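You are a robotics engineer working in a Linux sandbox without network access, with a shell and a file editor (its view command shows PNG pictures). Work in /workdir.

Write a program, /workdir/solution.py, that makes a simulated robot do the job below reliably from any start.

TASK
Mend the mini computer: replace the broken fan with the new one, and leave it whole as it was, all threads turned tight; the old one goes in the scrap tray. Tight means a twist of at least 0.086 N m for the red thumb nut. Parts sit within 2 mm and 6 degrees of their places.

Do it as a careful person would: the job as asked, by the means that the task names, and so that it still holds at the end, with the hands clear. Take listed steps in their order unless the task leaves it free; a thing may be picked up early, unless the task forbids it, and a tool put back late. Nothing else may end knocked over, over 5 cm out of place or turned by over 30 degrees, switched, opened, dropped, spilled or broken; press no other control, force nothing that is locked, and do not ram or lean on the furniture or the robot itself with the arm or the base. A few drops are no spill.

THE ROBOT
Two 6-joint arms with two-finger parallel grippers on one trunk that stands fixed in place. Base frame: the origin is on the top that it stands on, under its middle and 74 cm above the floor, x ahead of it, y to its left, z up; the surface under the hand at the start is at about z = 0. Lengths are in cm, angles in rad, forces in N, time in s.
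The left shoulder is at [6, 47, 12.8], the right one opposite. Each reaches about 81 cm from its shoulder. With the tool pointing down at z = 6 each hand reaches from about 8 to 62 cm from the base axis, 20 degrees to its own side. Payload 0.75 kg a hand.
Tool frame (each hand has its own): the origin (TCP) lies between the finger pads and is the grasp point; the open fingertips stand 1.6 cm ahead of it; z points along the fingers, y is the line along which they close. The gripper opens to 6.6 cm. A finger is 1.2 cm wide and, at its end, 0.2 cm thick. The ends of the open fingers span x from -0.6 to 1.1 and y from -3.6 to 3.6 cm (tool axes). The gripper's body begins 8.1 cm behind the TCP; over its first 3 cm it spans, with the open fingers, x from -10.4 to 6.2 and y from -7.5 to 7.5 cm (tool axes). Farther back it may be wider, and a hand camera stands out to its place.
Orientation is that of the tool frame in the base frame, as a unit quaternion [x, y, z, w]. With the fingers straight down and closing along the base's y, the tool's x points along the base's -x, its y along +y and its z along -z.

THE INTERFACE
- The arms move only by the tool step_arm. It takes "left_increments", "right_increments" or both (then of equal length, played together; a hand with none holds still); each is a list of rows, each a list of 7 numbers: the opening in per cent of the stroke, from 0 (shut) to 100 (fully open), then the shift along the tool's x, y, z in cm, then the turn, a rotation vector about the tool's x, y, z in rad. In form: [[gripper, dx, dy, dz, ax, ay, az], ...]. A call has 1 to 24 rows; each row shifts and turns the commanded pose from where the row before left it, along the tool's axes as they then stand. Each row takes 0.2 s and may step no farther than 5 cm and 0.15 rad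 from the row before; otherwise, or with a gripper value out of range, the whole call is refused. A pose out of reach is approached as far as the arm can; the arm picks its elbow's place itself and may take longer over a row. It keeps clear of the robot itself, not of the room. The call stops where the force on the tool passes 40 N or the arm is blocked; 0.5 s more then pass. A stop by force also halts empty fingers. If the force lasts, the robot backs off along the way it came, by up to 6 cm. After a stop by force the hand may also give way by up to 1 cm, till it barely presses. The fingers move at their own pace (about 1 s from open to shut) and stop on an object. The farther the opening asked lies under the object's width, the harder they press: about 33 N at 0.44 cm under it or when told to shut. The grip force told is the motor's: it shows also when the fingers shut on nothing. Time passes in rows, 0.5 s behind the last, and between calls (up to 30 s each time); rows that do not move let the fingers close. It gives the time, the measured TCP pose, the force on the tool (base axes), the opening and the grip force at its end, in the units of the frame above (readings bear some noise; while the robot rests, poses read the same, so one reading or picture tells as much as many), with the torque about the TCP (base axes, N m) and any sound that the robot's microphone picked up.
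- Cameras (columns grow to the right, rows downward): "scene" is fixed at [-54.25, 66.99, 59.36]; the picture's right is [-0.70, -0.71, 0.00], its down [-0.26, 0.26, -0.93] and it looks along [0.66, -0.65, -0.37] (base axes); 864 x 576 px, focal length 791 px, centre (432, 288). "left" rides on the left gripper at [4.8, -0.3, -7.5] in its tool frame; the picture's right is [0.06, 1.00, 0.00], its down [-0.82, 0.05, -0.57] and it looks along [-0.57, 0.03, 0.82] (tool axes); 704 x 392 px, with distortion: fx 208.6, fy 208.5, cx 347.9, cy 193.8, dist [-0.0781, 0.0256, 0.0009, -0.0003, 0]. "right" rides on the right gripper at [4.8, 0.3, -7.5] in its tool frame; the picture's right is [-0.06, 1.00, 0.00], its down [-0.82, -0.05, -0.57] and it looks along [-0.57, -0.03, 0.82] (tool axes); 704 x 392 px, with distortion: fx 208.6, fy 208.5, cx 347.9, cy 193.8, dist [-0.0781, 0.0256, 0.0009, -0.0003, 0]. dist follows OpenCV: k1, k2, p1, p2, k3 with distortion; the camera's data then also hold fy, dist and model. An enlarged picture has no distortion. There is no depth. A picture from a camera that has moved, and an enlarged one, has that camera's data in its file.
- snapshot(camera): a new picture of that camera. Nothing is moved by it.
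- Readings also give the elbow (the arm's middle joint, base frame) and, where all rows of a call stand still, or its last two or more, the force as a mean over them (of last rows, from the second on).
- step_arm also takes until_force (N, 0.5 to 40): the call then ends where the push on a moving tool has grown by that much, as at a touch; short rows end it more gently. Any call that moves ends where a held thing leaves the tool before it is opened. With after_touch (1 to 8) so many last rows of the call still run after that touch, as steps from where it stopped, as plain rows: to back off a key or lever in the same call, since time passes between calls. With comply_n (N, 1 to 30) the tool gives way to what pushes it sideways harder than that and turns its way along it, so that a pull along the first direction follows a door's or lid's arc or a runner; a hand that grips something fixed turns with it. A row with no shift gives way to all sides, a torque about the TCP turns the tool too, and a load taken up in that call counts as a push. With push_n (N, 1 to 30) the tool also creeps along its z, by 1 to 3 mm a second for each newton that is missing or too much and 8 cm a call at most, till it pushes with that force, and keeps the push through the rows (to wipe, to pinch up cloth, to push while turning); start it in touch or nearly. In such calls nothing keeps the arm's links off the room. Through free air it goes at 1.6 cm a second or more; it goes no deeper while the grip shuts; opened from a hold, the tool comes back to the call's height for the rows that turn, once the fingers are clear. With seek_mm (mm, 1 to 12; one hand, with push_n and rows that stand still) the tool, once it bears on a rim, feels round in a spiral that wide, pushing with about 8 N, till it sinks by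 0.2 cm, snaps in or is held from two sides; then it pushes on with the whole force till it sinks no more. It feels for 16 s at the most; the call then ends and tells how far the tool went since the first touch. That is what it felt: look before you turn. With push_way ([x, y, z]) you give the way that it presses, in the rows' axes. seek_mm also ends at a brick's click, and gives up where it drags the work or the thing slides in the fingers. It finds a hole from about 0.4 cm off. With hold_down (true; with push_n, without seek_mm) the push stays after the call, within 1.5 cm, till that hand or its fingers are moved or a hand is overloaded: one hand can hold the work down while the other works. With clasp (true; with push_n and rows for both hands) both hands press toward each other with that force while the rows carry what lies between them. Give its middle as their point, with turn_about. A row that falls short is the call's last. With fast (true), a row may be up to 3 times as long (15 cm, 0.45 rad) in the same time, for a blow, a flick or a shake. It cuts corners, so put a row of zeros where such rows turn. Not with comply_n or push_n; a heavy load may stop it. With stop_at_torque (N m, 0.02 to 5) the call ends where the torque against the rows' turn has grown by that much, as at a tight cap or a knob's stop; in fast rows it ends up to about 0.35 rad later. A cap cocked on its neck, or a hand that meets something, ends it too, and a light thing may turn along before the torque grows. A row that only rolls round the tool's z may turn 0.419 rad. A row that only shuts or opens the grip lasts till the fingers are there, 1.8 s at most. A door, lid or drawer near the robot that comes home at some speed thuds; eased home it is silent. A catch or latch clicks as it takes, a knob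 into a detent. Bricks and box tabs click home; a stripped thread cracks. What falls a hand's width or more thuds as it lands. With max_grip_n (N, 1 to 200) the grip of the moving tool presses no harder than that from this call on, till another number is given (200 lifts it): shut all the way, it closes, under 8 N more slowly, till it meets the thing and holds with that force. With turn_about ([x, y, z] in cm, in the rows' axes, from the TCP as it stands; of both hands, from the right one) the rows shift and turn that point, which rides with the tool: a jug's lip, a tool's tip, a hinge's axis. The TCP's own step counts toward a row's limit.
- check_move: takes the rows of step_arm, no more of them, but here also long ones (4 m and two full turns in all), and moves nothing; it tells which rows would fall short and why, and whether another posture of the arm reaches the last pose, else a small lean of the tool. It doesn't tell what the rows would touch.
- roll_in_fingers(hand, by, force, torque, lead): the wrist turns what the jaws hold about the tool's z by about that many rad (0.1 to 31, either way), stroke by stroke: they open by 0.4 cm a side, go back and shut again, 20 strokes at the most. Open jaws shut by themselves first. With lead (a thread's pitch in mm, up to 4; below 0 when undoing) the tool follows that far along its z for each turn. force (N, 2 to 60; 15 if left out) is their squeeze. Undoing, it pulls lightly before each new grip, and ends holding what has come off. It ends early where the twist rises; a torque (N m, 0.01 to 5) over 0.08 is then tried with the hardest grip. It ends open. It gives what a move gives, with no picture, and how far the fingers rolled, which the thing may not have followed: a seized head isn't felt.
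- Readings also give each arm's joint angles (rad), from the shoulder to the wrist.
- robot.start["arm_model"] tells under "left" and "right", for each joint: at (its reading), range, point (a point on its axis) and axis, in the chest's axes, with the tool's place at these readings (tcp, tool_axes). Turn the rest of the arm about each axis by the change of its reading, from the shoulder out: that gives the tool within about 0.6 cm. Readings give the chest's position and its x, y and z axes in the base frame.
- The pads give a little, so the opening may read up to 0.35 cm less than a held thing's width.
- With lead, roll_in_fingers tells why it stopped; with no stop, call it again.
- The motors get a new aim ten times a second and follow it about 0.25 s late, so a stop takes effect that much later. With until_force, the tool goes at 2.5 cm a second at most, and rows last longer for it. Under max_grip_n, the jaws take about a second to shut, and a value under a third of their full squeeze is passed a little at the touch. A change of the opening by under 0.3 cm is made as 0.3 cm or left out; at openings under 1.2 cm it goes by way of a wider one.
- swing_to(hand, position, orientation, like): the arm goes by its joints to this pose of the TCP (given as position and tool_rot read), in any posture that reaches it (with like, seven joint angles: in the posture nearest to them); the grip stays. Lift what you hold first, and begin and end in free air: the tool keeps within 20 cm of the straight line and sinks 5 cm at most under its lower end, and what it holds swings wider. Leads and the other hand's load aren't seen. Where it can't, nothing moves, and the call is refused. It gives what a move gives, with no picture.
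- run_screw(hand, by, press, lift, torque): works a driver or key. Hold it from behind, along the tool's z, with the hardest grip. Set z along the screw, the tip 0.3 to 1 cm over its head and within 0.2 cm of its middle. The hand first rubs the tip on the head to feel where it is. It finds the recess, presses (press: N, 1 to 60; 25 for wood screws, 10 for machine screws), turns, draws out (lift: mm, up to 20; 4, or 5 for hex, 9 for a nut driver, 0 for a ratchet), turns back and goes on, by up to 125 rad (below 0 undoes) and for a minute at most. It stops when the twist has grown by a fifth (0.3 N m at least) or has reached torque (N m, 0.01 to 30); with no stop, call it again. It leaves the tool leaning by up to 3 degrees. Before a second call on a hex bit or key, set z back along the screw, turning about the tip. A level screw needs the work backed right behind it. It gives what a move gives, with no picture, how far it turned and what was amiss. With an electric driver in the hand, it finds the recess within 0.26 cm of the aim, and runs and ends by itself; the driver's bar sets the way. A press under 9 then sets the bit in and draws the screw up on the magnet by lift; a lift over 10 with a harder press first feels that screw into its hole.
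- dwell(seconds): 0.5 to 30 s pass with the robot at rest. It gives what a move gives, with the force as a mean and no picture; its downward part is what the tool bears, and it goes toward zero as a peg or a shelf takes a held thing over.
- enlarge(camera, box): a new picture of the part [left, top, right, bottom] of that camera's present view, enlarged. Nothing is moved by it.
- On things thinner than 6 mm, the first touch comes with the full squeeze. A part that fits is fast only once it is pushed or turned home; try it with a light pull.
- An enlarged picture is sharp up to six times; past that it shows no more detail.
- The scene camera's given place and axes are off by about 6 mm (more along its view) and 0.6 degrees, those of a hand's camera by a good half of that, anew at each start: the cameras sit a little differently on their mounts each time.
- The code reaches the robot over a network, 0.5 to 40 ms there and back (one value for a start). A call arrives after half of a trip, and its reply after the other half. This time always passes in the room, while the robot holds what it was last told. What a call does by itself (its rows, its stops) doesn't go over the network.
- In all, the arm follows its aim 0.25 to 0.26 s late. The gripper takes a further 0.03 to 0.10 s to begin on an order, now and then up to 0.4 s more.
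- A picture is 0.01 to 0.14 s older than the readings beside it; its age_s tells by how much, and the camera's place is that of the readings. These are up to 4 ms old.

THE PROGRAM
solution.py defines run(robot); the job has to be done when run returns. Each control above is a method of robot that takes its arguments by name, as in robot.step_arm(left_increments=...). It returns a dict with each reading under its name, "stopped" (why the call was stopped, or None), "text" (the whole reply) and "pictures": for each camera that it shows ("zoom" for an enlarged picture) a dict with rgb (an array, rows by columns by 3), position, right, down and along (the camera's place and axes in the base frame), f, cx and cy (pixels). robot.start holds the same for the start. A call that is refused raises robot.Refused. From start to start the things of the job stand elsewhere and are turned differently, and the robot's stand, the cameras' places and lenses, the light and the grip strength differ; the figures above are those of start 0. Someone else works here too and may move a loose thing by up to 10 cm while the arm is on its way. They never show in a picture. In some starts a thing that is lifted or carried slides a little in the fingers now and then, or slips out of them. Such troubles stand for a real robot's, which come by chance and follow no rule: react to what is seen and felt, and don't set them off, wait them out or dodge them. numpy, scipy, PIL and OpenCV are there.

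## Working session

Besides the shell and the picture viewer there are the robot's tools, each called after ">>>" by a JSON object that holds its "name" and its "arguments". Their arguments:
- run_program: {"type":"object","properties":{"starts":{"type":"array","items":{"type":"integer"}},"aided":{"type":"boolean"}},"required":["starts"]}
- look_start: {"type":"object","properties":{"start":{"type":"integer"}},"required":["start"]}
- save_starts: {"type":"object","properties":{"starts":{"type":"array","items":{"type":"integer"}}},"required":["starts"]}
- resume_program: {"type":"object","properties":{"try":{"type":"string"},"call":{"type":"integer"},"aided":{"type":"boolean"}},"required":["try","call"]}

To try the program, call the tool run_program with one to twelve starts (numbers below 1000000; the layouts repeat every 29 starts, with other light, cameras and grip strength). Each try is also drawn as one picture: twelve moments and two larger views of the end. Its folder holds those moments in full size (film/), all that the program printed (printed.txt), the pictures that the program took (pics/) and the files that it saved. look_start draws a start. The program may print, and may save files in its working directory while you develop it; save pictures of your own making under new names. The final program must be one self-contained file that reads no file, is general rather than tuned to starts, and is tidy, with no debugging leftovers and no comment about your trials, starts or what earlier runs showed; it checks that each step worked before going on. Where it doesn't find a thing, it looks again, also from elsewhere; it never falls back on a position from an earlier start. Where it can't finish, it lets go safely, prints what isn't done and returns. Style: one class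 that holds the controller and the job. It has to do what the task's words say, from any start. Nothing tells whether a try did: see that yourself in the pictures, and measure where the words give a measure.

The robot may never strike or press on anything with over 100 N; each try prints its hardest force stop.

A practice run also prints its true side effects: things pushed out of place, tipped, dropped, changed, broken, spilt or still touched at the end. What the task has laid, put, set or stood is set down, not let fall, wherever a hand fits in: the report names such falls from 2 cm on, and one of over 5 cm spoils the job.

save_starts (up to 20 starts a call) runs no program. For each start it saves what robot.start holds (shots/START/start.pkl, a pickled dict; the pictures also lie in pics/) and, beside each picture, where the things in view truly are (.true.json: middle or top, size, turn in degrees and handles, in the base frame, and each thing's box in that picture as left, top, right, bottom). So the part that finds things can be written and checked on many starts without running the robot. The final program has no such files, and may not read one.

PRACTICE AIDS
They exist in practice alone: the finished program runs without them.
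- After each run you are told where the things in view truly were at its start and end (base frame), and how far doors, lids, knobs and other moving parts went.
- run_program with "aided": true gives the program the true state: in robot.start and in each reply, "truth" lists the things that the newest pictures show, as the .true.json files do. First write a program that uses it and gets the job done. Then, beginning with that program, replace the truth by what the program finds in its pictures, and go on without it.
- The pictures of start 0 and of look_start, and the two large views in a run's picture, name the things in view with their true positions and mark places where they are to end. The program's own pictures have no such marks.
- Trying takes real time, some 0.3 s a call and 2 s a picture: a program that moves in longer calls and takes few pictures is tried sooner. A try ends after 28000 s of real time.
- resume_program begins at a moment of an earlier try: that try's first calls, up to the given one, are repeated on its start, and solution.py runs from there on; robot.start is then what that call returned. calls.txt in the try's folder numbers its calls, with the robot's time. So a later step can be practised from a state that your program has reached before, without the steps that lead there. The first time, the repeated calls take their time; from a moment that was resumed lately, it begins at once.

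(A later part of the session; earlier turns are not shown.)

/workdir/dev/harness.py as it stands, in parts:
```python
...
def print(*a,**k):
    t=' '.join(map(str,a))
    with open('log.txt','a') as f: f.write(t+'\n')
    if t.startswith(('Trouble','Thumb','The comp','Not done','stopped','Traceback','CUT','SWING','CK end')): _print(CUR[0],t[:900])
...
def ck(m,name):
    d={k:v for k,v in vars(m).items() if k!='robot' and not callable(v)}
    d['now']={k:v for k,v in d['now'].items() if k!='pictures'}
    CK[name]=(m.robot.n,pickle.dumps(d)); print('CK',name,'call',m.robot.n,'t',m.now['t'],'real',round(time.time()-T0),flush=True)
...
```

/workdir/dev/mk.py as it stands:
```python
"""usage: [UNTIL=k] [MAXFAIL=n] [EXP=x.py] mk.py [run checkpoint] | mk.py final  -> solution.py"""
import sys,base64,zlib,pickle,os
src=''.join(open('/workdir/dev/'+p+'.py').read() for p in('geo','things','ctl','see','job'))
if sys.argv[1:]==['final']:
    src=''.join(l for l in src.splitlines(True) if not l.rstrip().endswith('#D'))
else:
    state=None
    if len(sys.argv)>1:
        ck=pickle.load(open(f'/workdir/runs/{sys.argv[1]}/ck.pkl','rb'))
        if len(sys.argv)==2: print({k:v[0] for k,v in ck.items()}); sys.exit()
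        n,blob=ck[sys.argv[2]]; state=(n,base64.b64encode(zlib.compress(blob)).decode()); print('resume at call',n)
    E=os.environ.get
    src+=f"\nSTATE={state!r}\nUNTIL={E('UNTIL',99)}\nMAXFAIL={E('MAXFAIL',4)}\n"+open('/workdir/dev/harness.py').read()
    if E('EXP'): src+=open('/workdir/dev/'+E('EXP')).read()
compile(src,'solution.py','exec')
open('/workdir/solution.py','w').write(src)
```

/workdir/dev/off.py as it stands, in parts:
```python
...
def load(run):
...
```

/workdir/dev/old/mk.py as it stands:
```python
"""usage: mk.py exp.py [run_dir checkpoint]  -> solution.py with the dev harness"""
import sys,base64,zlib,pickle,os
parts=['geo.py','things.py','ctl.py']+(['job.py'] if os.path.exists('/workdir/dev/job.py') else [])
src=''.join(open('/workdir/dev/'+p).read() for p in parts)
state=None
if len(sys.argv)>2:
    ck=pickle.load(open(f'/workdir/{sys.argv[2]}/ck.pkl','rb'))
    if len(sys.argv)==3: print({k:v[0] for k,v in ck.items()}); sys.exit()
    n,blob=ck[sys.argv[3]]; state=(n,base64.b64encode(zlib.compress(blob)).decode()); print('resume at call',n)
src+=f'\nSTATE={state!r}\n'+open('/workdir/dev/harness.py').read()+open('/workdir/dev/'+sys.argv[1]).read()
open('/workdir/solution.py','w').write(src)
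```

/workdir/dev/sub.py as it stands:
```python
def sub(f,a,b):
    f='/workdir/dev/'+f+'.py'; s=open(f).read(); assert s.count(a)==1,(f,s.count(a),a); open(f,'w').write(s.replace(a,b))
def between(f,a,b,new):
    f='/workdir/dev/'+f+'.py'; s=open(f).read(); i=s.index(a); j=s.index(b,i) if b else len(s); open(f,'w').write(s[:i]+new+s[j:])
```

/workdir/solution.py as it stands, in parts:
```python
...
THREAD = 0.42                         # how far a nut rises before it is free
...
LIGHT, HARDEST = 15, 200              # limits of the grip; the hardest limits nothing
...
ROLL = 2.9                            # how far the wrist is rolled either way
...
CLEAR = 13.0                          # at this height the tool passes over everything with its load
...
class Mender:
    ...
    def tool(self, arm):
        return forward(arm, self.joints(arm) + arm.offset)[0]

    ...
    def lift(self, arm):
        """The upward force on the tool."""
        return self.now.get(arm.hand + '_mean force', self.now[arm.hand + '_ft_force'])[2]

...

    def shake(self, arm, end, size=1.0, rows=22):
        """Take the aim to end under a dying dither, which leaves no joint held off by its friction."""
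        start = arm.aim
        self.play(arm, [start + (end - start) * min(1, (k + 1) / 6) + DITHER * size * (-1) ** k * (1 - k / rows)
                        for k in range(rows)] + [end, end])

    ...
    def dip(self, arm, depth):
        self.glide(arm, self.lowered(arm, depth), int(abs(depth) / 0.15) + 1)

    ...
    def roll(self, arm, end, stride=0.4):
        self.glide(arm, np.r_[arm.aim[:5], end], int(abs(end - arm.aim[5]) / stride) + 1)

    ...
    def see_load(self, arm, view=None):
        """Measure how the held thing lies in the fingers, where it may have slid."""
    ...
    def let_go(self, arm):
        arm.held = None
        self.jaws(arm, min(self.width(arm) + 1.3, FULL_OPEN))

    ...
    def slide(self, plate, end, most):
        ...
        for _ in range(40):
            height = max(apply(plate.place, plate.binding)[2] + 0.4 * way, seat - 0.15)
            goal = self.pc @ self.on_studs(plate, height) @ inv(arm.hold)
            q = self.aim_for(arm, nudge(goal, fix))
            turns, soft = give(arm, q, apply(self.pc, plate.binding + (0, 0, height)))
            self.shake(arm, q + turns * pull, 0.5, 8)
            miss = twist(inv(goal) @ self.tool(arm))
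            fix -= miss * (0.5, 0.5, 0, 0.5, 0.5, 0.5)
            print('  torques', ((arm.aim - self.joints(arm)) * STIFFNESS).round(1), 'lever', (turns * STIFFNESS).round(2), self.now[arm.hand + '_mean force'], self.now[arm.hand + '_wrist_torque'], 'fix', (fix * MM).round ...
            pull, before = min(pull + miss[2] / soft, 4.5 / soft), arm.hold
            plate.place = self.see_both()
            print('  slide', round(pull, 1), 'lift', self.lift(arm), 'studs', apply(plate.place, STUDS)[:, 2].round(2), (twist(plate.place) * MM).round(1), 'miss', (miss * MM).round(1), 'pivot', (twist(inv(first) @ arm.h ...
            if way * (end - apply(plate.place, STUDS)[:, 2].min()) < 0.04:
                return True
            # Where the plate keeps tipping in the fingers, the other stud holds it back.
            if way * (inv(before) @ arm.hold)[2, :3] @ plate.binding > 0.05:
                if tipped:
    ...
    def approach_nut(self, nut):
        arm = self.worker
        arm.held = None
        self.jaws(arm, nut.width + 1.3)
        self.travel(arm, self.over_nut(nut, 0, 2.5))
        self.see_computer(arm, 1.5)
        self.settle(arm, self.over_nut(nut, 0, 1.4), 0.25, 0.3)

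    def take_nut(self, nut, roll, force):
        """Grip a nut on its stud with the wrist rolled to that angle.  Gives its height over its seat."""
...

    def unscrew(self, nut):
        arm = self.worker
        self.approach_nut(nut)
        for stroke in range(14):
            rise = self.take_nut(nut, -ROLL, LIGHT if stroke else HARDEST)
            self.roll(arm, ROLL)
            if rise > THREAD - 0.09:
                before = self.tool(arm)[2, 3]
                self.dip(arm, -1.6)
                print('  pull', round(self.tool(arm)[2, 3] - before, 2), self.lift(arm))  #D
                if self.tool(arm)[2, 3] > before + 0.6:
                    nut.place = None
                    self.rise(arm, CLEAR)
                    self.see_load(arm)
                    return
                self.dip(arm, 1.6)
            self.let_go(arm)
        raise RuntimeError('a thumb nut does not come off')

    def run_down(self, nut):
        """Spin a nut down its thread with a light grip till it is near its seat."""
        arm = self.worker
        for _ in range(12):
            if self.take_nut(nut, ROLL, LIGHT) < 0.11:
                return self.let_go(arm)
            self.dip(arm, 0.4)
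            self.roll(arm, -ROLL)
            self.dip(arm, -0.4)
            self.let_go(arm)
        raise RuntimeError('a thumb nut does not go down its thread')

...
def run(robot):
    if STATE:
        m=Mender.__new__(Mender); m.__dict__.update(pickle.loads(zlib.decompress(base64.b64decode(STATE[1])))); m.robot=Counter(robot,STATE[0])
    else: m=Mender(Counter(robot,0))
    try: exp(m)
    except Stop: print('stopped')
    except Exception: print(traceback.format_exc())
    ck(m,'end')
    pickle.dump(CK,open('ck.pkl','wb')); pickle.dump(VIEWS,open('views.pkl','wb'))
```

>>> {"name": "run_program", "arguments": {"starts": [30,36,39,40,44,45,46,53,56,35,34,41]}}

```text
start 30: the program ran to its end; ended at 502 s after 201 calls; force stops 0; side effects: mc guard is still touched; picture: runs/037_start30/film.png
truly, at the start (base frame, cm): mini computer middle [22.3, 14.4, 4.4], turned -45.0 degrees; new fan middle [40.8, 3.9, 0.8], turned 122.0 degrees; dust filter middle [22.3, 14.4, 7.0], turned -45.0 degrees; finger guard middle [22.3, 14.4, 7.5], turned -45.0 degrees; red thumb nut middle [19.4, 14.4, 8.3], turned -45.0 degrees; red thumb nut middle [25.1, 14.4, 8.3], turned -45.0 degrees; broken fan middle [22.3, 14.4, 5.9], turned -45.0 degrees; scrap tray top [27.5, -17.3, 0.4], turned -58.0 degrees; scrap tray middle [27.5, -17.3, 1.4], turned -58.0 degrees; leaflet middle [57.5, 9.4, 13.3], turned -91.0 degrees
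truly, at the end (base frame, cm): mini computer middle [22.2, 14.8, 4.4], turned -44.0 degrees; new fan middle [40.8, 3.9, 0.8], turned 122.0 degrees; dust filter middle [22.2, 14.8, 7.0], turned -44.0 degrees; finger guard middle [22.3, 14.8, 7.7], turned -44.0 degrees; red thumb nut middle [9.6, 24.8, 0.6], turned -79.0 degrees; red thumb nut middle [0.4, 21.2, 0.6], turned -81.0 degrees; broken fan middle [22.2, 14.8, 6.0], turned -44.0 degrees; scrap tray top [27.5, -17.3, 0.4], turned -58.0 degrees; scrap tray middle [27.5, -17.3, 1.4], turned -58.0 degrees; leaflet middle [57.5, 9.4, 13.3], turned -91.0 degrees
3 Traceback (most recent call last):
  File "solution.py", line 1601, in run
    try: exp(m)
         ~~~^^^
  File "solution.py", line 1596, in exp
    def exp(m): m.mend()
                ~~~~~~^^
  File "solution.py", line 1543, in mend
    if not self.attempt(step, things):
           ~~~~~~~~~~~~^^^^^^^^^^^^^^
  File "solution.py", line 1510, in attempt
    step(*things)
    ~~~~^^^^^^^^^
  File "solution.py", line 1404, in take_off
    (self.lift_off if thing.stud is None else self.unscrew)(thing)
    ~~~~~~~~~~~~~~~~~~~~~~~~~~~~~~~~~~~~~~~~~~~~~~~~~~~~~~~^^^^^^^
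  File "solution.py", line 1263, in lift_off
    if plate is self.old_fan or not self.slide(plate, STUD_TOP + 0.3, 7):
                                    ~~~~~~~~~~^^^^^^^^^^^^^^^^^^^^^^^^^^
  File "solution.py", line 1240, in slide
    print('  torques', ((arm.aim - self.joints(arm)) * STIFFNESS).round(1), 'lever', (turns 
3 CK end call 201 t 502.5 real 426

start 36: the program ran to its end; ended at 541 s after 209 calls; force stops 0; side effects: mc guard is still touched; picture: runs/037_start36/film.png
truly, at the start (base frame, cm): mini computer middle [23.6, 2.0, 4.4], turned -94.0 degrees; new fan middle [26.8, -26.4, 0.8], turned -27.0 degrees; dust filter middle [23.6, 2.0, 7.0], turned -94.0 degrees; finger guard middle [23.6, 2.0, 7.5], turned -94.0 degrees; red thumb nut middle [21.8, 4.1, 8.3], turned -94.0 degrees; red thumb nut middle [25.5, -0.2, 8.3], turned -94.0 degrees; broken fan middle [23.6, 2.0, 5.9], turned -94.0 degrees; scrap tray top [10.6, -25.0, 0.4], turned -108.0 degrees; leaflet middle [46.5, -2.6, 13.3], turned -79.0 degrees; scrap tray middle [10.6, -25.0, 1.4], turned -108.0 degrees
truly, at the end (base frame, cm): mini computer middle [23.6, 2.0, 4.4], turned -94.0 degrees; new fan middle [26.8, -26.4, 0.8], turned -27.0 degrees; dust filter middle [23.6, 2.0, 7.0], turned -94.0 degrees; finger guard middle [23.7, 1.9, 7.7], turned -94.0 degrees; red thumb nut middle [19.4, 18.6, 0.6], turned -85.0 degrees; red thumb nut middle [9.7, 13.0, 0.6], turned -117.0 degrees; broken fan middle [23.6, 2.0, 6.0], turned -94.0 degrees; scrap tray top [10.6, -25.0, 0.4], turned -108.0 degrees; leaflet middle [46.5, -2.6, 13.3], turned -79.0 degrees; scrap tray middle [10.6, -25.0, 1.4], turned -108.0 degrees
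3 Traceback (most recent call last):
  File "solution.py", line 1601, in run
    try: exp(m)
         ~~~^^^
  File "solution.py", line 1596, in exp
    def exp(m): m.mend()
                ~~~~~~^^
  File "solution.py", line 1543, in mend
    if not self.attempt(step, things):
           ~~~~~~~~~~~~^^^^^^^^^^^^^^
  File "solution.py", line 1510, in attempt
    step(*things)
    ~~~~^^^^^^^^^
  File "solution.py", line 1404, in take_off
    (self.lift_off if thing.stud is None else self.unscrew)(thing)
    ~~~~~~~~~~~~~~~~~~~~~~~~~~~~~~~~~~~~~~~~~~~~~~~~~~~~~~~^^^^^^^
  File "solution.py", line 1263, in lift_off
    if plate is self.old_fan or not self.slide(plate, STUD_TOP + 0.3, 7):
                                    ~~~~~~~~~~^^^^^^^^^^^^^^^^^^^^^^^^^^
  File "solution.py", line 1240, in slide
    print('  torques', ((arm.aim - self.joints(arm)) * STIFFNESS).round(1), 'lever', (turns 
3 CK end call 209 t 541.1 real 426

start 39: the program ran to its end; ended at 476 s after 193 calls; force stops 0; side effects: mc guard is still touched; picture: runs/037_start39/film.png
truly, at the start (base frame, cm): mini computer middle [23.7, 3.2, 4.4], turned -123.0 degrees; new fan middle [30.5, -19.7, 0.8], turned 114.0 degrees; dust filter middle [23.7, 3.2, 7.0], turned -123.0 degrees; finger guard middle [23.7, 3.2, 7.5], turned -123.0 degrees; red thumb nut middle [23.1, 6.0, 8.3], turned -123.0 degrees; red thumb nut middle [24.3, 0.4, 8.3], turned -123.0 degrees; broken fan middle [23.7, 3.2, 5.9], turned -123.0 degrees; scrap tray top [21.6, -33.3, 0.4], turned -62.0 degrees; scrap tray middle [21.6, -33.3, 1.4], turned -62.0 degrees; leaflet middle [54.0, 6.1, 13.3], turned -88.0 degrees
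truly, at the end (base frame, cm): mini computer middle [23.7, 3.2, 4.4], turned -123.0 degrees; new fan middle [30.5, -19.7, 0.8], turned 114.0 degrees; dust filter middle [23.7, 3.2, 7.0], turned -123.0 degrees; finger guard middle [23.7, 3.2, 7.6], turned -123.0 degrees; red thumb nut middle [12.1, 12.4, 0.6], turned -143.0 degrees; red thumb nut middle [18.2, 20.2, 0.6], turned -123.0 degrees; broken fan middle [23.7, 3.2, 6.0], turned -123.0 degrees; scrap tray top [21.6, -33.3, 0.4], turned -62.0 degrees; leaflet middle [54.0, 6.1, 13.3], turned -88.0 degrees; scrap tray middle [21.6, -33.3, 1.4], turned -62.0 degrees
3 Traceback (most recent call last):
  File "solution.py", line 1601, in run
    try: exp(m)
         ~~~^^^
  File "solution.py", line 1596, in exp
    def exp(m): m.mend()
                ~~~~~~^^
  File "solution.py", line 1543, in mend
    if not self.attempt(step, things):
           ~~~~~~~~~~~~^^^^^^^^^^^^^^
  File "solution.py", line 1510, in attempt
    step(*things)
    ~~~~^^^^^^^^^
  File "solution.py", line 1404, in take_off
    (self.lift_off if thing.stud is None else self.unscrew)(thing)
    ~~~~~~~~~~~~~~~~~~~~~~~~~~~~~~~~~~~~~~~~~~~~~~~~~~~~~~~^^^^^^^
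  File "solution.py", line 1263, in lift_off
    if plate is self.old_fan or not self.slide(plate, STUD_TOP + 0.3, 7):
                                    ~~~~~~~~~~^^^^^^^^^^^^^^^^^^^^^^^^^^
  File "solution.py", line 1240, in slide
    print('  torques', ((arm.aim - self.joints(arm)) * STIFFNESS).round(1), 'lever', (turns 
3 CK end call 193 t 476.4 real 400

start 40: the program ran to its end; ended at 587 s after 215 calls; force stops 0; side effects: mc guard is still touched; picture: runs/037_start40/film.png
truly, at the start (base frame, cm): mini computer middle [30.9, 0.4, 4.4], turned -136.0 degrees; new fan middle [25.0, -28.2, 0.8], turned -42.0 degrees; dust filter middle [30.9, 0.4, 7.0], turned -136.0 degrees; finger guard middle [30.9, 0.4, 7.5], turned -136.0 degrees; red thumb nut middle [30.9, 3.3, 8.3], turned -136.0 degrees; red thumb nut middle [30.8, -2.4, 8.3], turned -136.0 degrees; broken fan middle [30.9, 0.4, 5.9], turned -136.0 degrees; scrap tray top [8.6, -16.6, 0.4], turned 25.0 degrees; leaflet middle [56.6, -11.3, 13.3], turned -96.0 degrees; scrap tray middle [8.6, -16.6, 1.4], turned 25.0 degrees
truly, at the end (base frame, cm): mini computer middle [30.9, 0.4, 4.4], turned -136.0 degrees; new fan middle [25.0, -28.2, 0.8], turned -42.0 degrees; dust filter middle [30.9, 0.4, 7.0], turned -136.0 degrees; finger guard middle [30.8, 0.4, 7.8], turned -136.0 degrees; red thumb nut middle [18.8, 10.3, 0.6], turned -138.0 degrees; red thumb nut middle [18.7, 20.1, 0.6], turned -141.0 degrees; broken fan middle [30.9, 0.4, 6.0], turned -136.0 degrees; scrap tray top [8.6, -16.6, 0.4], turned 25.0 degrees; leaflet middle [56.6, -11.3, 13.3], turned -96.0 degrees; scrap tray middle [8.6, -16.6, 1.4], turned 25.0 degrees
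3 Traceback (most recent call last):
  File "solution.py", line 1601, in run
    try: exp(m)
         ~~~^^^
  File "solution.py", line 1596, in exp
    def exp(m): m.mend()
                ~~~~~~^^
  File "solution.py", line 1543, in mend
    if not self.attempt(step, things):
           ~~~~~~~~~~~~^^^^^^^^^^^^^^
  File "solution.py", line 1510, in attempt
    step(*things)
    ~~~~^^^^^^^^^
  File "solution.py", line 1404, in take_off
    (self.lift_off if thing.stud is None else self.unscrew)(thing)
    ~~~~~~~~~~~~~~~~~~~~~~~~~~~~~~~~~~~~~~~~~~~~~~~~~~~~~~~^^^^^^^
  File "solution.py", line 1263, in lift_off
    if plate is self.old_fan or not self.slide(plate, STUD_TOP + 0.3, 7):
                                    ~~~~~~~~~~^^^^^^^^^^^^^^^^^^^^^^^^^^
  File "solution.py", line 1240, in slide
    print('  torques', ((arm.aim - self.joints(arm)) * STIFFNESS).round(1), 'lever', (turns 
3 CK end call 215 t 586.8 real 442

start 44: the program ran to its end; ended at 528 s after 220 calls; force stops 0; side effects: mc guard is still touched; picture: runs/037_start44/film.png
truly, at the start (base frame, cm): mini computer middle [28.5, 8.7, 4.4], turned -45.0 degrees; new fan middle [32.5, -10.4, 0.8], turned 98.0 degrees; dust filter middle [28.5, 8.7, 7.0], turned -45.0 degrees; finger guard middle [28.5, 8.7, 7.5], turned -45.0 degrees; red thumb nut middle [25.6, 8.7, 8.3], turned -45.0 degrees; red thumb nut middle [31.3, 8.7, 8.3], turned -45.0 degrees; broken fan middle [28.5, 8.7, 5.9], turned -45.0 degrees; scrap tray top [14.8, -12.6, 0.4], turned 139.0 degrees; leaflet middle [55.2, 2.4, 13.3], turned -90.0 degrees; scrap tray middle [14.8, -12.6, 1.4], turned 139.0 degrees
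truly, at the end (base frame, cm): 
2 Trouble: a thumb nut is not on its stud
3 Traceback (most recent call last):
  File "solution.py", line 1601, in run
    try: exp(m)
         ~~~^^^
  File "solution.py", line 1596, in exp
    def exp(m): m.mend()
                ~~~~~~^^
  File "solution.py", line 1543, in mend
    if not self.attempt(step, things):
           ~~~~~~~~~~~~^^^^^^^^^^^^^^
  File "solution.py", line 1510, in attempt
    step(*things)
    ~~~~^^^^^^^^^
  File "solution.py", line 1404, in take_off
    (self.lift_off if thing.stud is None else self.unscrew)(thing)
    ~~~~~~~~~~~~~~~~~~~~~~~~~~~~~~~~~~~~~~~~~~~~~~~~~~~~~~~^^^^^^^
  File "solution.py", line 1263, in lift_off
    if plate is self.old_fan or not self.slide(plate, STUD_TOP + 0.3, 7):
                                    ~~~~~~~~~~^^^^^^^^^^^^^^^^^^^^^^^^^^
  File "solution.py", line 1240, in slide
    print('  torques', ((arm.aim - self.joints(arm)) * STIFFNESS).round(1), 'lever', (turns 
3 CK end call 220 t 528.1 real 454

start 45: the program ran to its end; ended at 456 s after 194 calls; force stops 0; side effects: mc guard is still touched; picture: runs/037_start45/film.png
truly, at the start (base frame, cm): mini computer middle [24.4, 8.1, 4.4], turned -122.0 degrees; new fan middle [19.5, -9.1, 0.8], turned -10.0 degrees; dust filter middle [24.4, 8.1, 7.0], turned -122.0 degrees; finger guard middle [24.4, 8.1, 7.5], turned -122.0 degrees; red thumb nut middle [23.8, 10.8, 8.3], turned -122.0 degrees; red thumb nut middle [25.0, 5.3, 8.3], turned -122.0 degrees; broken fan middle [24.4, 8.1, 5.9], turned -122.0 degrees; scrap tray top [36.6, -16.5, 0.4], turned 161.0 degrees; scrap tray middle [36.6, -16.5, 1.4], turned 161.0 degrees; leaflet middle [54.8, 18.4, 13.3], turned -91.0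 degrees
truly, at the end (base frame, cm): mini computer middle [24.4, 8.1, 4.4], turned -123.0 degrees; new fan middle [19.5, -9.1, 0.8], turned -10.0 degrees; dust filter middle [24.4, 8.1, 7.0], turned -123.0 degrees; finger guard middle [24.4, 8.1, 7.7], turned -122.0 degrees; red thumb nut middle [11.8, 16.2, 0.6], turned -152.0 degrees; red thumb nut middle [17.5, 24.1, 0.6], turned -116.0 degrees; broken fan middle [24.4, 8.1, 6.0], turned -123.0 degrees; scrap tray top [36.6, -16.5, 0.4], turned 161.0 degrees; leaflet middle [54.8, 18.4, 13.3], turned -91.0 degrees; scrap tray middle [36.6, -16.5, 1.4], turned 161.0 degrees
3 Traceback (most recent call last):
  File "solution.py", line 1601, in run
    try: exp(m)
         ~~~^^^
  File "solution.py", line 1596, in exp
    def exp(m): m.mend()
                ~~~~~~^^
  File "solution.py", line 1543, in mend
    if not self.attempt(step, things):
           ~~~~~~~~~~~~^^^^^^^^^^^^^^
  File "solution.py", line 1510, in attempt
    step(*things)
    ~~~~^^^^^^^^^
  File "solution.py", line 1404, in take_off
    (self.lift_off if thing.stud is None else self.unscrew)(thing)
    ~~~~~~~~~~~~~~~~~~~~~~~~~~~~~~~~~~~~~~~~~~~~~~~~~~~~~~~^^^^^^^
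  File "solution.py", line 1263, in lift_off
    if plate is self.old_fan or not self.slide(plate, STUD_TOP + 0.3, 7):
                                    ~~~~~~~~~~^^^^^^^^^^^^^^^^^^^^^^^^^^
  File "solution.py", line 1240, in slide
    print('  torques', ((arm.aim - self.joints(arm)) * STIFFNESS).round(1), 'lever', (turns 
3 CK end call 194 t 456.5 real 405

start 46: the program ran to its end; ended at 467 s after 192 calls; force stops 0; side effects: mc guard is still touched; picture: runs/037_start46/film.png
truly, at the start (base frame, cm): mini computer middle [28.4, 10.9, 4.4], turned -141.0 degrees; new fan middle [25.0, -10.9, 0.8], turned -100.0 degrees; dust filter middle [28.4, 10.9, 7.0], turned -141.0 degrees; finger guard middle [28.4, 10.9, 7.5], turned -141.0 degrees; red thumb nut middle [28.8, 13.7, 8.3], turned -141.0 degrees; red thumb nut middle [28.1, 8.1, 8.3], turned -141.0 degrees; broken fan middle [28.4, 10.9, 5.9], turned -141.0 degrees; scrap tray top [12.3, -15.8, 0.4], turned -99.0 degrees; leaflet middle [54.0, -10.5, 13.3], turned -84.0 degrees; scrap tray middle [12.3, -15.8, 1.4], turned -99.0 degrees
truly, at the end (base frame, cm): mini computer middle [28.4, 10.9, 4.4], turned -141.0 degrees; new fan middle [25.0, -10.9, 0.8], turned -100.0 degrees; dust filter middle [28.4, 10.9, 7.0], turned -141.0 degrees; finger guard middle [28.4, 10.9, 7.6], turned -141.0 degrees; red thumb nut middle [18.1, 21.6, 0.6], turned -154.0 degrees; red thumb nut middle [8.4, 19.4, 0.6], turned -169.0 degrees; broken fan middle [28.4, 10.9, 6.0], turned -141.0 degrees; scrap tray top [12.3, -15.8, 0.4], turned -99.0 degrees; leaflet middle [54.0, -10.5, 13.3], turned -84.0 degrees; scrap tray middle [12.3, -15.8, 1.4], turned -99.0 degrees
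3 Traceback (most recent call last):
  File "solution.py", line 1601, in run
    try: exp(m)
         ~~~^^^
  File "solution.py", line 1596, in exp
    def exp(m): m.mend()
                ~~~~~~^^
  File "solution.py", line 1543, in mend
    if not self.attempt(step, things):
           ~~~~~~~~~~~~^^^^^^^^^^^^^^
  File "solution.py", line 1510, in attempt
    step(*things)
    ~~~~^^^^^^^^^
  File "solution.py", line 1404, in take_off
    (self.lift_off if thing.stud is None else self.unscrew)(thing)
    ~~~~~~~~~~~~~~~~~~~~~~~~~~~~~~~~~~~~~~~~~~~~~~~~~~~~~~~^^^^^^^
  File "solution.py", line 1263, in lift_off
    if plate is self.old_fan or not self.slide(plate, STUD_TOP + 0.3, 7):
                                    ~~~~~~~~~~^^^^^^^^^^^^^^^^^^^^^^^^^^
  File "solution.py", line 1240, in slide
    print('  torques', ((arm.aim - self.joints(arm)) * STIFFNESS).round(1), 'lever', (turns 
3 CK end call 192 t 466.6 real 380

start 53: the program ran to its end; ended at 508 s after 203 calls; force stops 0; side effects: mc guard is still touched; picture: runs/037_start53/film.png
truly, at the start (base frame, cm): mini computer middle [16.7, 4.2, 4.4], turned -122.0 degrees; new fan middle [32.4, -7.2, 0.8], turned 52.0 degrees; dust filter middle [16.7, 4.2, 7.0], turned -122.0 degrees; finger guard middle [16.7, 4.2, 7.5], turned -122.0 degrees; red thumb nut middle [16.0, 7.0, 8.3], turned -122.0 degrees; red thumb nut middle [17.3, 1.5, 8.3], turned -122.0 degrees; broken fan middle [16.7, 4.2, 5.9], turned -122.0 degrees; scrap tray top [28.0, -25.0, 0.4], turned -72.0 degrees; scrap tray middle [28.0, -25.0, 1.4], turned -72.0 degrees; leaflet middle [53.8, -4.6, 13.3], turned -89.0 degrees
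truly, at the end (base frame, cm): mini computer middle [16.6, 4.3, 4.4], turned -121.0 degrees; new fan middle [32.4, -7.2, 0.8], turned 52.0 degrees; dust filter middle [16.6, 4.3, 7.0], turned -121.0 degrees; finger guard middle [16.6, 4.2, 7.6], turned -121.0 degrees; red thumb nut middle [5.6, 15.1, 0.6], turned -113.0 degrees; red thumb nut middle [18.7, 22.1, 0.6], turned -111.0 degrees; broken fan middle [16.6, 4.3, 6.0], turned -121.0 degrees; scrap tray top [28.0, -25.0, 0.4], turned -72.0 degrees; scrap tray middle [28.0, -25.0, 1.4], turned -72.0 degrees; leaflet middle [53.8, -4.6, 13.3], turned -89.0 degrees
3 Traceback (most recent call last):
  File "solution.py", line 1601, in run
    try: exp(m)
         ~~~^^^
  File "solution.py", line 1596, in exp
    def exp(m): m.mend()
                ~~~~~~^^
  File "solution.py", line 1543, in mend
    if not self.attempt(step, things):
           ~~~~~~~~~~~~^^^^^^^^^^^^^^
  File "solution.py", line 1510, in attempt
    step(*things)
    ~~~~^^^^^^^^^
  File "solution.py", line 1404, in take_off
    (self.lift_off if thing.stud is None else self.unscrew)(thing)
    ~~~~~~~~~~~~~~~~~~~~~~~~~~~~~~~~~~~~~~~~~~~~~~~~~~~~~~~^^^^^^^
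  File "solution.py", line 1263, in lift_off
    if plate is self.old_fan or not self.slide(plate, STUD_TOP + 0.3, 7):
                                    ~~~~~~~~~~^^^^^^^^^^^^^^^^^^^^^^^^^^
  File "solution.py", line 1240, in slide
    print('  torques', ((arm.aim - self.joints(arm)) * STIFFNESS).round(1), 'lever', (turns 
3 CK end call 203 t 508.5 real 441

start 56: the program ran to its end; ended at 415 s after 182 calls; force stops 0; side effects: mc guard is still touched; picture: runs/037_start56/film.png
truly, at the start (base frame, cm): mini computer middle [26.5, 14.3, 4.4], turned -104.0 degrees; new fan middle [30.8, -2.3, 0.8], turned -19.0 degrees; dust filter middle [26.5, 14.3, 7.0], turned -104.0 degrees; finger guard middle [26.5, 14.3, 7.5], turned -104.0 degrees; red thumb nut middle [25.0, 16.7, 8.3], turned -104.0 degrees; red thumb nut middle [28.0, 11.8, 8.3], turned -104.0 degrees; broken fan middle [26.5, 14.3, 5.9], turned -104.0 degrees; scrap tray top [23.9, -22.9, 0.4], turned -93.0 degrees; leaflet middle [52.5, -6.4, 13.3], turned -103.0 degrees; scrap tray middle [23.9, -22.9, 1.4], turned -93.0 degrees
truly, at the end (base frame, cm): mini computer middle [26.5, 14.3, 4.4], turned -104.0 degrees; new fan middle [30.8, -2.3, 0.8], turned -19.0 degrees; dust filter middle [26.5, 14.3, 7.0], turned -104.0 degrees; finger guard middle [26.5, 14.2, 7.7], turned -104.0 degrees; red thumb nut middle [12.8, 22.3, 0.6], turned -108.0 degrees; red thumb nut middle [3.2, 23.2, 0.6], turned -140.0 degrees; broken fan middle [26.5, 14.3, 6.0], turned -104.0 degrees; scrap tray top [23.9, -22.9, 0.4], turned -93.0 degrees; scrap tray middle [23.9, -22.9, 1.4], turned -93.0 degrees; leaflet middle [52.5, -6.4, 13.3], turned -103.0 degrees
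3 Traceback (most recent call last):
  File "solution.py", line 1601, in run
    try: exp(m)
         ~~~^^^
  File "solution.py", line 1596, in exp
    def exp(m): m.mend()
                ~~~~~~^^
  File "solution.py", line 1543, in mend
    if not self.attempt(step, things):
           ~~~~~~~~~~~~^^^^^^^^^^^^^^
  File "solution.py", line 1510, in attempt
    step(*things)
    ~~~~^^^^^^^^^
  File "solution.py", line 1404, in take_off
    (self.lift_off if thing.stud is None else self.unscrew)(thing)
    ~~~~~~~~~~~~~~~~~~~~~~~~~~~~~~~~~~~~~~~~~~~~~~~~~~~~~~~^^^^^^^
  File "solution.py", line 1263, in lift_off
    if plate is self.old_fan or not self.slide(plate, STUD_TOP + 0.3, 7):
                                    ~~~~~~~~~~^^^^^^^^^^^^^^^^^^^^^^^^^^
  File "solution.py", line 1240, in slide
    print('  torques', ((arm.aim - self.joints(arm)) * STIFFNESS).round(1), 'lever', (turns 
3 CK end call 182 t 415.2 real 361

start 35: the program ran to its end; ended at 557 s after 208 calls; force stops 0; side effects: mc guard is still touched; picture: runs/037_start35/film.png
truly, at the start (base frame, cm): mini computer middle [34.5, -0.6, 4.4], turned -98.0 degrees; new fan middle [14.4, -1.6, 0.8], turned 46.0 degrees; dust filter middle [34.5, -0.6, 7.0], turned -98.0 degrees; finger guard middle [34.5, -0.6, 7.5], turned -98.0 degrees; red thumb nut middle [32.8, 1.6, 8.3], turned -98.0 degrees; red thumb nut middle [36.3, -2.9, 8.3], turned -98.0 degrees; broken fan middle [34.5, -0.6, 5.9], turned -98.0 degrees; scrap tray top [34.8, -19.6, 0.4], turned -54.0 degrees; scrap tray middle [34.8, -19.6, 1.4], turned -54.0 degrees; leaflet middle [58.3, 7.4, 13.3], turned -81.0 degrees
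truly, at the end (base frame, cm): mini computer middle [34.4, -0.7, 4.4], turned -97.0 degrees; new fan middle [14.4, -1.6, 0.8], turned 46.0 degrees; dust filter middle [34.4, -0.7, 7.0], turned -97.0 degrees; finger guard middle [34.5, -0.8, 8.0], turned -97.0 degrees; red thumb nut middle [18.7, -12.3, 0.6], turned -109.0 degrees; red thumb nut middle [18.8, -22.4, 0.6], turned -111.0 degrees; broken fan middle [34.4, -0.7, 6.0], turned -97.0 degrees; scrap tray top [34.8, -19.6, 0.4], turned -54.0 degrees; scrap tray middle [34.8, -19.6, 1.4], turned -54.0 degrees; leaflet middle [58.3, 7.4, 13.3], turned -81.0 degrees
3 Traceback (most recent call last):
  File "solution.py", line 1601, in run
    try: exp(m)
         ~~~^^^
  File "solution.py", line 1596, in exp
    def exp(m): m.mend()
                ~~~~~~^^
  File "solution.py", line 1543, in mend
    if not self.attempt(step, things):
           ~~~~~~~~~~~~^^^^^^^^^^^^^^
  File "solution.py", line 1510, in attempt
    step(*things)
    ~~~~^^^^^^^^^
  File "solution.py", line 1404, in take_off
    (self.lift_off if thing.stud is None else self.unscrew)(thing)
    ~~~~~~~~~~~~~~~~~~~~~~~~~~~~~~~~~~~~~~~~~~~~~~~~~~~~~~~^^^^^^^
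  File "solution.py", line 1263, in lift_off
    if plate is self.old_fan or not self.slide(plate, STUD_TOP + 0.3, 7):
                                    ~~~~~~~~~~^^^^^^^^^^^^^^^^^^^^^^^^^^
  File "solution.py", line 1240, in slide
    print('  torques', ((arm.aim - self.joints(arm)) * STIFFNESS).round(1), 'lever', (turns 
3 CK end call 208 t 557.3 real 447

start 34: the program ran to its end; ended at 572 s after 212 calls; force stops 0; side effects: mc guard is still touched; picture: runs/037_start34/film.png
truly, at the start (base frame, cm): mini computer middle [17.4, -2.6, 4.4], turned -122.0 degrees; new fan middle [19.3, -26.1, 0.8], turned -8.0 degrees; dust filter middle [17.4, -2.6, 7.0], turned -122.0 degrees; finger guard middle [17.4, -2.6, 7.5], turned -122.0 degrees; red thumb nut middle [16.8, 0.2, 8.3], turned -122.0 degrees; red thumb nut middle [18.1, -5.3, 8.3], turned -122.0 degrees; broken fan middle [17.4, -2.6, 5.9], turned -122.0 degrees; scrap tray top [36.2, -15.3, 0.4], turned 13.0 degrees; leaflet middle [57.3, -17.6, 13.3], turned -87.0 degrees; scrap tray middle [36.2, -15.3, 1.4], turned 13.0 degrees
truly, at the end (base frame, cm): mini computer middle [17.4, -2.6, 4.4], turned -122.0 degrees; new fan middle [19.3, -26.1, 0.8], turned -8.0 degrees; dust filter middle [17.4, -2.6, 7.0], turned -122.0 degrees; finger guard middle [17.4, -2.7, 8.2], turned -122.0 degrees; red thumb nut middle [7.7, -15.4, 0.6], turned -132.0 degrees; red thumb nut middle [3.4, -24.0, 0.6], turned -113.0 degrees; broken fan middle [17.4, -2.6, 6.0], turned -122.0 degrees; scrap tray top [36.2, -15.3, 0.4], turned 13.0 degrees; scrap tray middle [36.2, -15.3, 1.4], turned 13.0 degrees; leaflet middle [57.3, -17.6, 13.3], turned -87.0 degrees
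3 Traceback (most recent call last):
  File "solution.py", line 1601, in run
    try: exp(m)
         ~~~^^^
  File "solution.py", line 1596, in exp
    def exp(m): m.mend()
                ~~~~~~^^
  File "solution.py", line 1543, in mend
    if not self.attempt(step, things):
           ~~~~~~~~~~~~^^^^^^^^^^^^^^
  File "solution.py", line 1510, in attempt
    step(*things)
    ~~~~^^^^^^^^^
  File "solution.py", line 1404, in take_off
    (self.lift_off if thing.stud is None else self.unscrew)(thing)
    ~~~~~~~~~~~~~~~~~~~~~~~~~~~~~~~~~~~~~~~~~~~~~~~~~~~~~~~^^^^^^^
  File "solution.py", line 1263, in lift_off
    if plate is self.old_fan or not self.slide(plate, STUD_TOP + 0.3, 7):
                                    ~~~~~~~~~~^^^^^^^^^^^^^^^^^^^^^^^^^^
  File "solution.py", line 1240, in slide
    print('  torques', ((arm.aim - self.joints(arm)) * STIFFNESS).round(1), 'lever', (turns 
3 CK end call 212 t 571.6 real 458

start 41: the program ran to its end; ended at 475 s after 196 calls; force stops 0; side effects: mc guard is still touched; picture: runs/037_start41/film.png
truly, at the start (base frame, cm): mini computer middle [20.4, 10.5, 4.4], turned -138.0 degrees; new fan middle [29.3, -13.4, 0.8], turned -34.0 degrees; dust filter middle [20.4, 10.5, 7.0], turned -138.0 degrees; finger guard middle [20.4, 10.5, 7.5], turned -138.0 degrees; red thumb nut middle [20.5, 13.3, 8.3], turned -138.0 degrees; red thumb nut middle [20.2, 7.7, 8.3], turned -138.0 degrees; broken fan middle [20.4, 10.5, 5.9], turned -138.0 degrees; scrap tray top [15.4, -16.9, 0.4], turned -91.0 degrees; leaflet middle [47.8, -7.6, 13.3], turned -97.0 degrees; scrap tray middle [15.4, -16.9, 1.4], turned -91.0 degrees
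truly, at the end (base frame, cm): mini computer middle [20.2, 10.6, 4.4], turned -138.0 degrees; new fan middle [29.3, -13.4, 0.8], turned -34.0 degrees; dust filter middle [20.2, 10.6, 7.0], turned -138.0 degrees; finger guard middle [20.2, 10.6, 7.8], turned -137.0 degrees; red thumb nut middle [9.9, 21.0, 0.6], turned -142.0 degrees; red thumb nut middle [17.0, 27.6, 0.6], turned -144.0 degrees; broken fan middle [20.2, 10.6, 6.0], turned -138.0 degrees; scrap tray top [15.4, -16.9, 0.4], turned -91.0 degrees; scrap tray middle [15.4, -16.9, 1.4], turned -91.0 degrees; leaflet middle [47.8, -7.6, 13.3], turned -97.0 degrees
3 Traceback (most recent call last):
  File "solution.py", line 1601, in run
    try: exp(m)
         ~~~^^^
  File "solution.py", line 1596, in exp
    def exp(m): m.mend()
                ~~~~~~^^
  File "solution.py", line 1543, in mend
    if not self.attempt(step, things):
           ~~~~~~~~~~~~^^^^^^^^^^^^^^
  File "solution.py", line 1510, in attempt
    step(*things)
    ~~~~^^^^^^^^^
  File "solution.py", line 1404, in take_off
    (self.lift_off if thing.stud is None else self.unscrew)(thing)
    ~~~~~~~~~~~~~~~~~~~~~~~~~~~~~~~~~~~~~~~~~~~~~~~~~~~~~~~^^^^^^^
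  File "solution.py", line 1263, in lift_off
    if plate is self.old_fan or not self.slide(plate, STUD_TOP + 0.3, 7):
                                    ~~~~~~~~~~^^^^^^^^^^^^^^^^^^^^^^^^^^
  File "solution.py", line 1240, in slide
    print('  torques', ((arm.aim - self.joints(arm)) * STIFFNESS).round(1), 'lever', (turns 
3 CK end call 196 t 475.0 real 404
```

```bash
cd /workdir; python3 - <<'E'
import pickle
for r,c in(('037_start30','end'),('034_start4','end'),('034_start4','f1'),('034_start4','3')):
    d=pickle.loads(pickle.load(open(f'/workdir/runs/{r}/ck.pkl','rb'))[c][1])
    print([k for k in d['now'] if 'force' in k or 'mean' in k])
print(d['now']['text'][:900])
E
grep -B8 -A12 "^Trouble" runs/037_start44/log.txt | cut -c1-140
```

```text
['left_ft_force', 'left_finger_force', 'right_ft_force', 'right_finger_force']
['left_ft_force', 'left_mean force', 'left_finger_force', 'right_ft_force', 'right_mean force', 'right_finger_force']
['left_ft_force', 'left_finger_force', 'right_ft_force', 'right_finger_force']
['left_ft_force', 'left_mean force', 'left_finger_force', 'right_ft_force', 'right_mean force', 'right_finger_force']
t: 395.8
left_position: [19.23, 26.59, 5.4]
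left_tool_rot: [0.573, 0.819, 0.018, 0.005]
left_ft_force: [-0.1, -1.1, -1.7]
left_mean force: [-0.09, -0.57, -2.93]
left_wrist_torque: [-0.03, 0.0, -0.07]
left_gripper_width: 2.8
left_finger_force: 0.1
left_joint angles: [1.026, -0.182, 0.0, 2.396, -0.045, 0.934, -0.168]
left_elbow: [6.2, 46.61, 43.4]
right_position: [27.63, -40.39, 28.04]
right_tool_rot: [0.029, 0.999, -0.012, -0.007]
right_ft_force: [0.5, 0.4, -0.3]
right_mean force: [0.19, 0.11, 0.11]
right_wrist_torque: [0.0, 0.0, 0.01]
right_gripper_width: 6.61
right_finger_force: 0.0
right_joint angles: [0.312, -0.408, 0.0, 1.801, -0.017, 1.772, 0.365]
right_elbow: [-0.09, -49.01, 42.69]
left joints allow a turn about the tool's z of: [2.793, -3.142]
chest position: [0.0, 0.01, 12.81]
chest axes: [[1.0, 0.0, 0.0], [0.0, 1.0, 0.0], [0.0, 0.0, 1.0]]
  shut 1.5 15.7 [-0.4 -0.2 19.1]
  pull -0.0 -7.54
 pc 40 0.97 [28.078  8.613  7.85 ] [-45.444   0.71 ]
  nut [ 0.009 -0.002  0.42 ] 0.9
  shut 1.5 11.9 [ 0.8 -0.1 18.7]
  pull 0.59 -3.02
 pc 41 0.96 [28.111  8.616  7.86 ] [-45.307   0.743]
  nut [0.005 0.008 0.172] 0.35
Trouble: a thumb nut is not on its stud
FAIL at call 172 see_nut:998 < take_nut:1319 < unscrew:1331 < take_off:1404 < attempt:1510
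CK f1 call 172 t 408.5 real 352
  scan left 43 thumb nut False [33.18  6.6   0.  ] 0.0
  scan left 44 thumb nut True [33.18  6.6   0.  ] 0.0
  scan left 45 thumb nut False [55.4  15.73  0.  ] 0.46
  scan left 46 thumb nut True [55.4  15.73  0.  ] 0.55
  scan left 47 thumb nut False [53.86 21.78  0.  ] 0.39
  scan left 48 thumb nut True [53.86 21.78  0.  ] 0.48
  scan left 49 thumb nut False [32.74  7.15  3.97] 0.88
 loose 50 0.94 [-0.4 -0.2  3.2  0.   0.4 -0. ]
 loose 51 0.85 [-0.4  0.2  0.3 -0.1  0.   0. ]
  settle 3 [-1.6  0.3  1.3  0.1 -0.3  0. ]
```

```bash
cd /workdir; for f in runs/03[247]_start*/log.txt; do grep -E "^  (nut|pull)" $f | tr -d '[]' | awk '$1=="nut"{h=$4} $1=="pull"{printf "%.2f:%s/%s  ", h,$2,$3}'; echo; done | cut -c1-120
```

```text
0.00:0.02/-10.18  0.00:0.84/-1.68  0.00:0.02/-5.25  0.00:1.07/-1.82  
0.00:0.06/-11.56  0.00:1.04/-1.24  0.00:0.01/-10.07  0.00:0.83/-1.26  
0.00:0.99/-2.14  0.00:0.98/-2.78  
0.00:1.18/-0.66  0.00:0.74/-1.94  
0.00:1.11/-1.53  0.00:1.13/-2.34  
0.00:0.14/-11.62  0.00:1.14/-1.27  0.00:0.92/-1.88  
0.00:0.89/-1.95  0.00:1.14/-1.57  
0.00:1.2/-0.98  0.00:1.12/-1.31  
0.00:1.14/-1.58  
0.00:0.61/-1.62  0.00:0.82/-2.27  
0.00:0.01/-7.5  0.00:1.07/0.22  0.00:0.43/-2.42  0.00:1.02/-0.32  
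0.00:0.83/-1.64  0.00:0.01/-5.72  0.00:0.9/-0.56  
0.36:0.57/-2.46  0.39:0.78/-2.49  0.37:0.99/-0.72  
0.34:0.44/-11.37  0.41:1.48/-0.43  0.33:0.1/-11.02  0.39:1.18/-1.57  
0.37:1.17/-0.91  0.37:1.03/-1.87  
0.34:0.28/-12.25  0.40:1.27/-2.3  0.36:0.16/-12.18  0.43:1.26/-1.52  
0.35:0.02/-8.34  0.41:1.04/-2.16  0.37:1.06/-1.51  
0.37:0.02/-10.46  0.43:1.03/-1.05  0.39:0.63/-1.7  
0.34:0.02/-11.96  0.41:0.95/-1.63  0.36:0.01/-6.42  0.43:0.94/-2.45  
0.39:0.99/-1.82  0.35:1.14/-1.79  
0.38:1.08/0.47  0.35:0.87/0.8  
0.33:0.04/-12.36  0.39:0.97/-0.89  0.35:0.01/-10.49  0.40:1.19/-1.13  
0.40:0.85/-2.01  0.36:-0.0/-7.54  0.42:0.59/-3.02  
0.35:1.03/-2.29  0.41:0.88/-1.77  
0.33:1.04/-0.98  0.37:0.86/-1.61  
0.36:0.12/-10.59  0.43:1.07/-1.63  0.35:0.01/-9.94  0.43:0.75/-0.69  
0.35:1.14/-2.69  0.35:0.87/-2.08  
```

```bash
cd /workdir; python3 - <<'E'
exec(open('/workdir/dev/sub.py').read())
sub('job',"self.now[arm.hand + '_mean force'], self.now","self.now.get(arm.hand + '_mean force'), self.now")
sub('ctl',"for k in range(rows)] + [end, end])","for k in range(rows)] + [end] * 3)")
sub('ctl',"def shake(self, arm, end, size=1.0, rows=22):","def shake(self, arm, end, size=1.0, rows=21):")
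between('job',"    def unscrew(self, nut):","    def run_down",'''    def unscrew(self, nut):
        """Undo a nut stroke by stroke.  Once it stands at the thread's end, a light pull tells if it is free."""
        arm, rise = self.worker, 0.0
        self.approach_nut(nut)
        for stroke in range(14):
            last, rise = rise, self.take_nut(nut, -ROLL, LIGHT if stroke else HARDEST)
            self.roll(arm, ROLL)
            if rise > THREAD - 0.04 or THREAD - 0.12 < rise < last + 0.035:
                before = self.tool(arm)[2, 3]
                self.dip(arm, -1.6)
                print('  pull', round(self.tool(arm)[2, 3] - before, 2), self.lift(arm))  #D
                if self.tool(arm)[2, 3] - before > max(0.25, -0.07 * self.lift(arm)):
                    nut.place = None
                    self.rise(arm, CLEAR)
                    self.see_load(arm)
                    return
                self.dip(arm, 1.6)
            self.let_go(arm)
        raise RuntimeError('a thumb nut does not come off')

''')
sub('harness',"    except Exception: print(traceback.format_exc())","    except Exception as e: print('Traceback',repr(e)[:200]); print(' ',traceback.format_exc())")
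E
MAXFAIL=6 UNTIL=4 python3 dev/mk.py 037_start35 3; python3 -m pyflakes solution.py 2>&1 | head
```

```text
resume at call 192
python3.13: No module named pyflakes
```

>>> {"name": "resume_program", "arguments": {"try": "037_start35", "call": 192}}

```text
start 35: the program ran to its end; ended at 580 s after 31 calls; force stops 0; side effects: none; picture: runs/038_start35/film.png
truly, at the start (base frame, cm): mini computer middle [34.5, -0.6, 4.4], turned -98.0 degrees; new fan middle [14.4, -1.6, 0.8], turned 46.0 degrees; dust filter middle [34.5, -0.6, 7.0], turned -98.0 degrees; finger guard middle [34.5, -0.6, 7.5], turned -98.0 degrees; red thumb nut middle [32.8, 1.6, 8.3], turned -98.0 degrees; red thumb nut middle [36.3, -2.9, 8.3], turned -98.0 degrees; broken fan middle [34.5, -0.6, 5.9], turned -98.0 degrees; scrap tray top [34.8, -19.6, 0.4], turned -54.0 degrees; scrap tray middle [34.8, -19.6, 1.4], turned -54.0 degrees; leaflet middle [58.3, 7.4, 13.3], turned -81.0 degrees
truly, at the end (base frame, cm): mini computer middle [34.4, -0.7, 4.4], turned -97.0 degrees; new fan middle [14.4, -1.6, 0.8], turned 46.0 degrees; dust filter middle [34.4, -0.7, 7.0], turned -97.0 degrees; finger guard middle [9.0, -13.7, 0.3], turned 0.0 degrees; red thumb nut middle [18.7, -12.3, 0.6], turned -109.0 degrees; red thumb nut middle [18.8, -22.4, 0.6], turned -111.0 degrees; broken fan middle [34.4, -0.7, 6.0], turned -97.0 degrees; scrap tray top [34.8, -19.6, 0.4], turned -54.0 degrees; scrap tray middle [34.8, -19.6, 1.4], turned -54.0 degrees
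4 stopped
4 CK end call 223 t 580.3 real 427
```

```bash
cd /workdir; MAXFAIL=6 python3 dev/mk.py; rm -rf runs/035_* runs/037_*/pics runs/032_*/pics runs/034_*/pics
```

```text
(no output)
```

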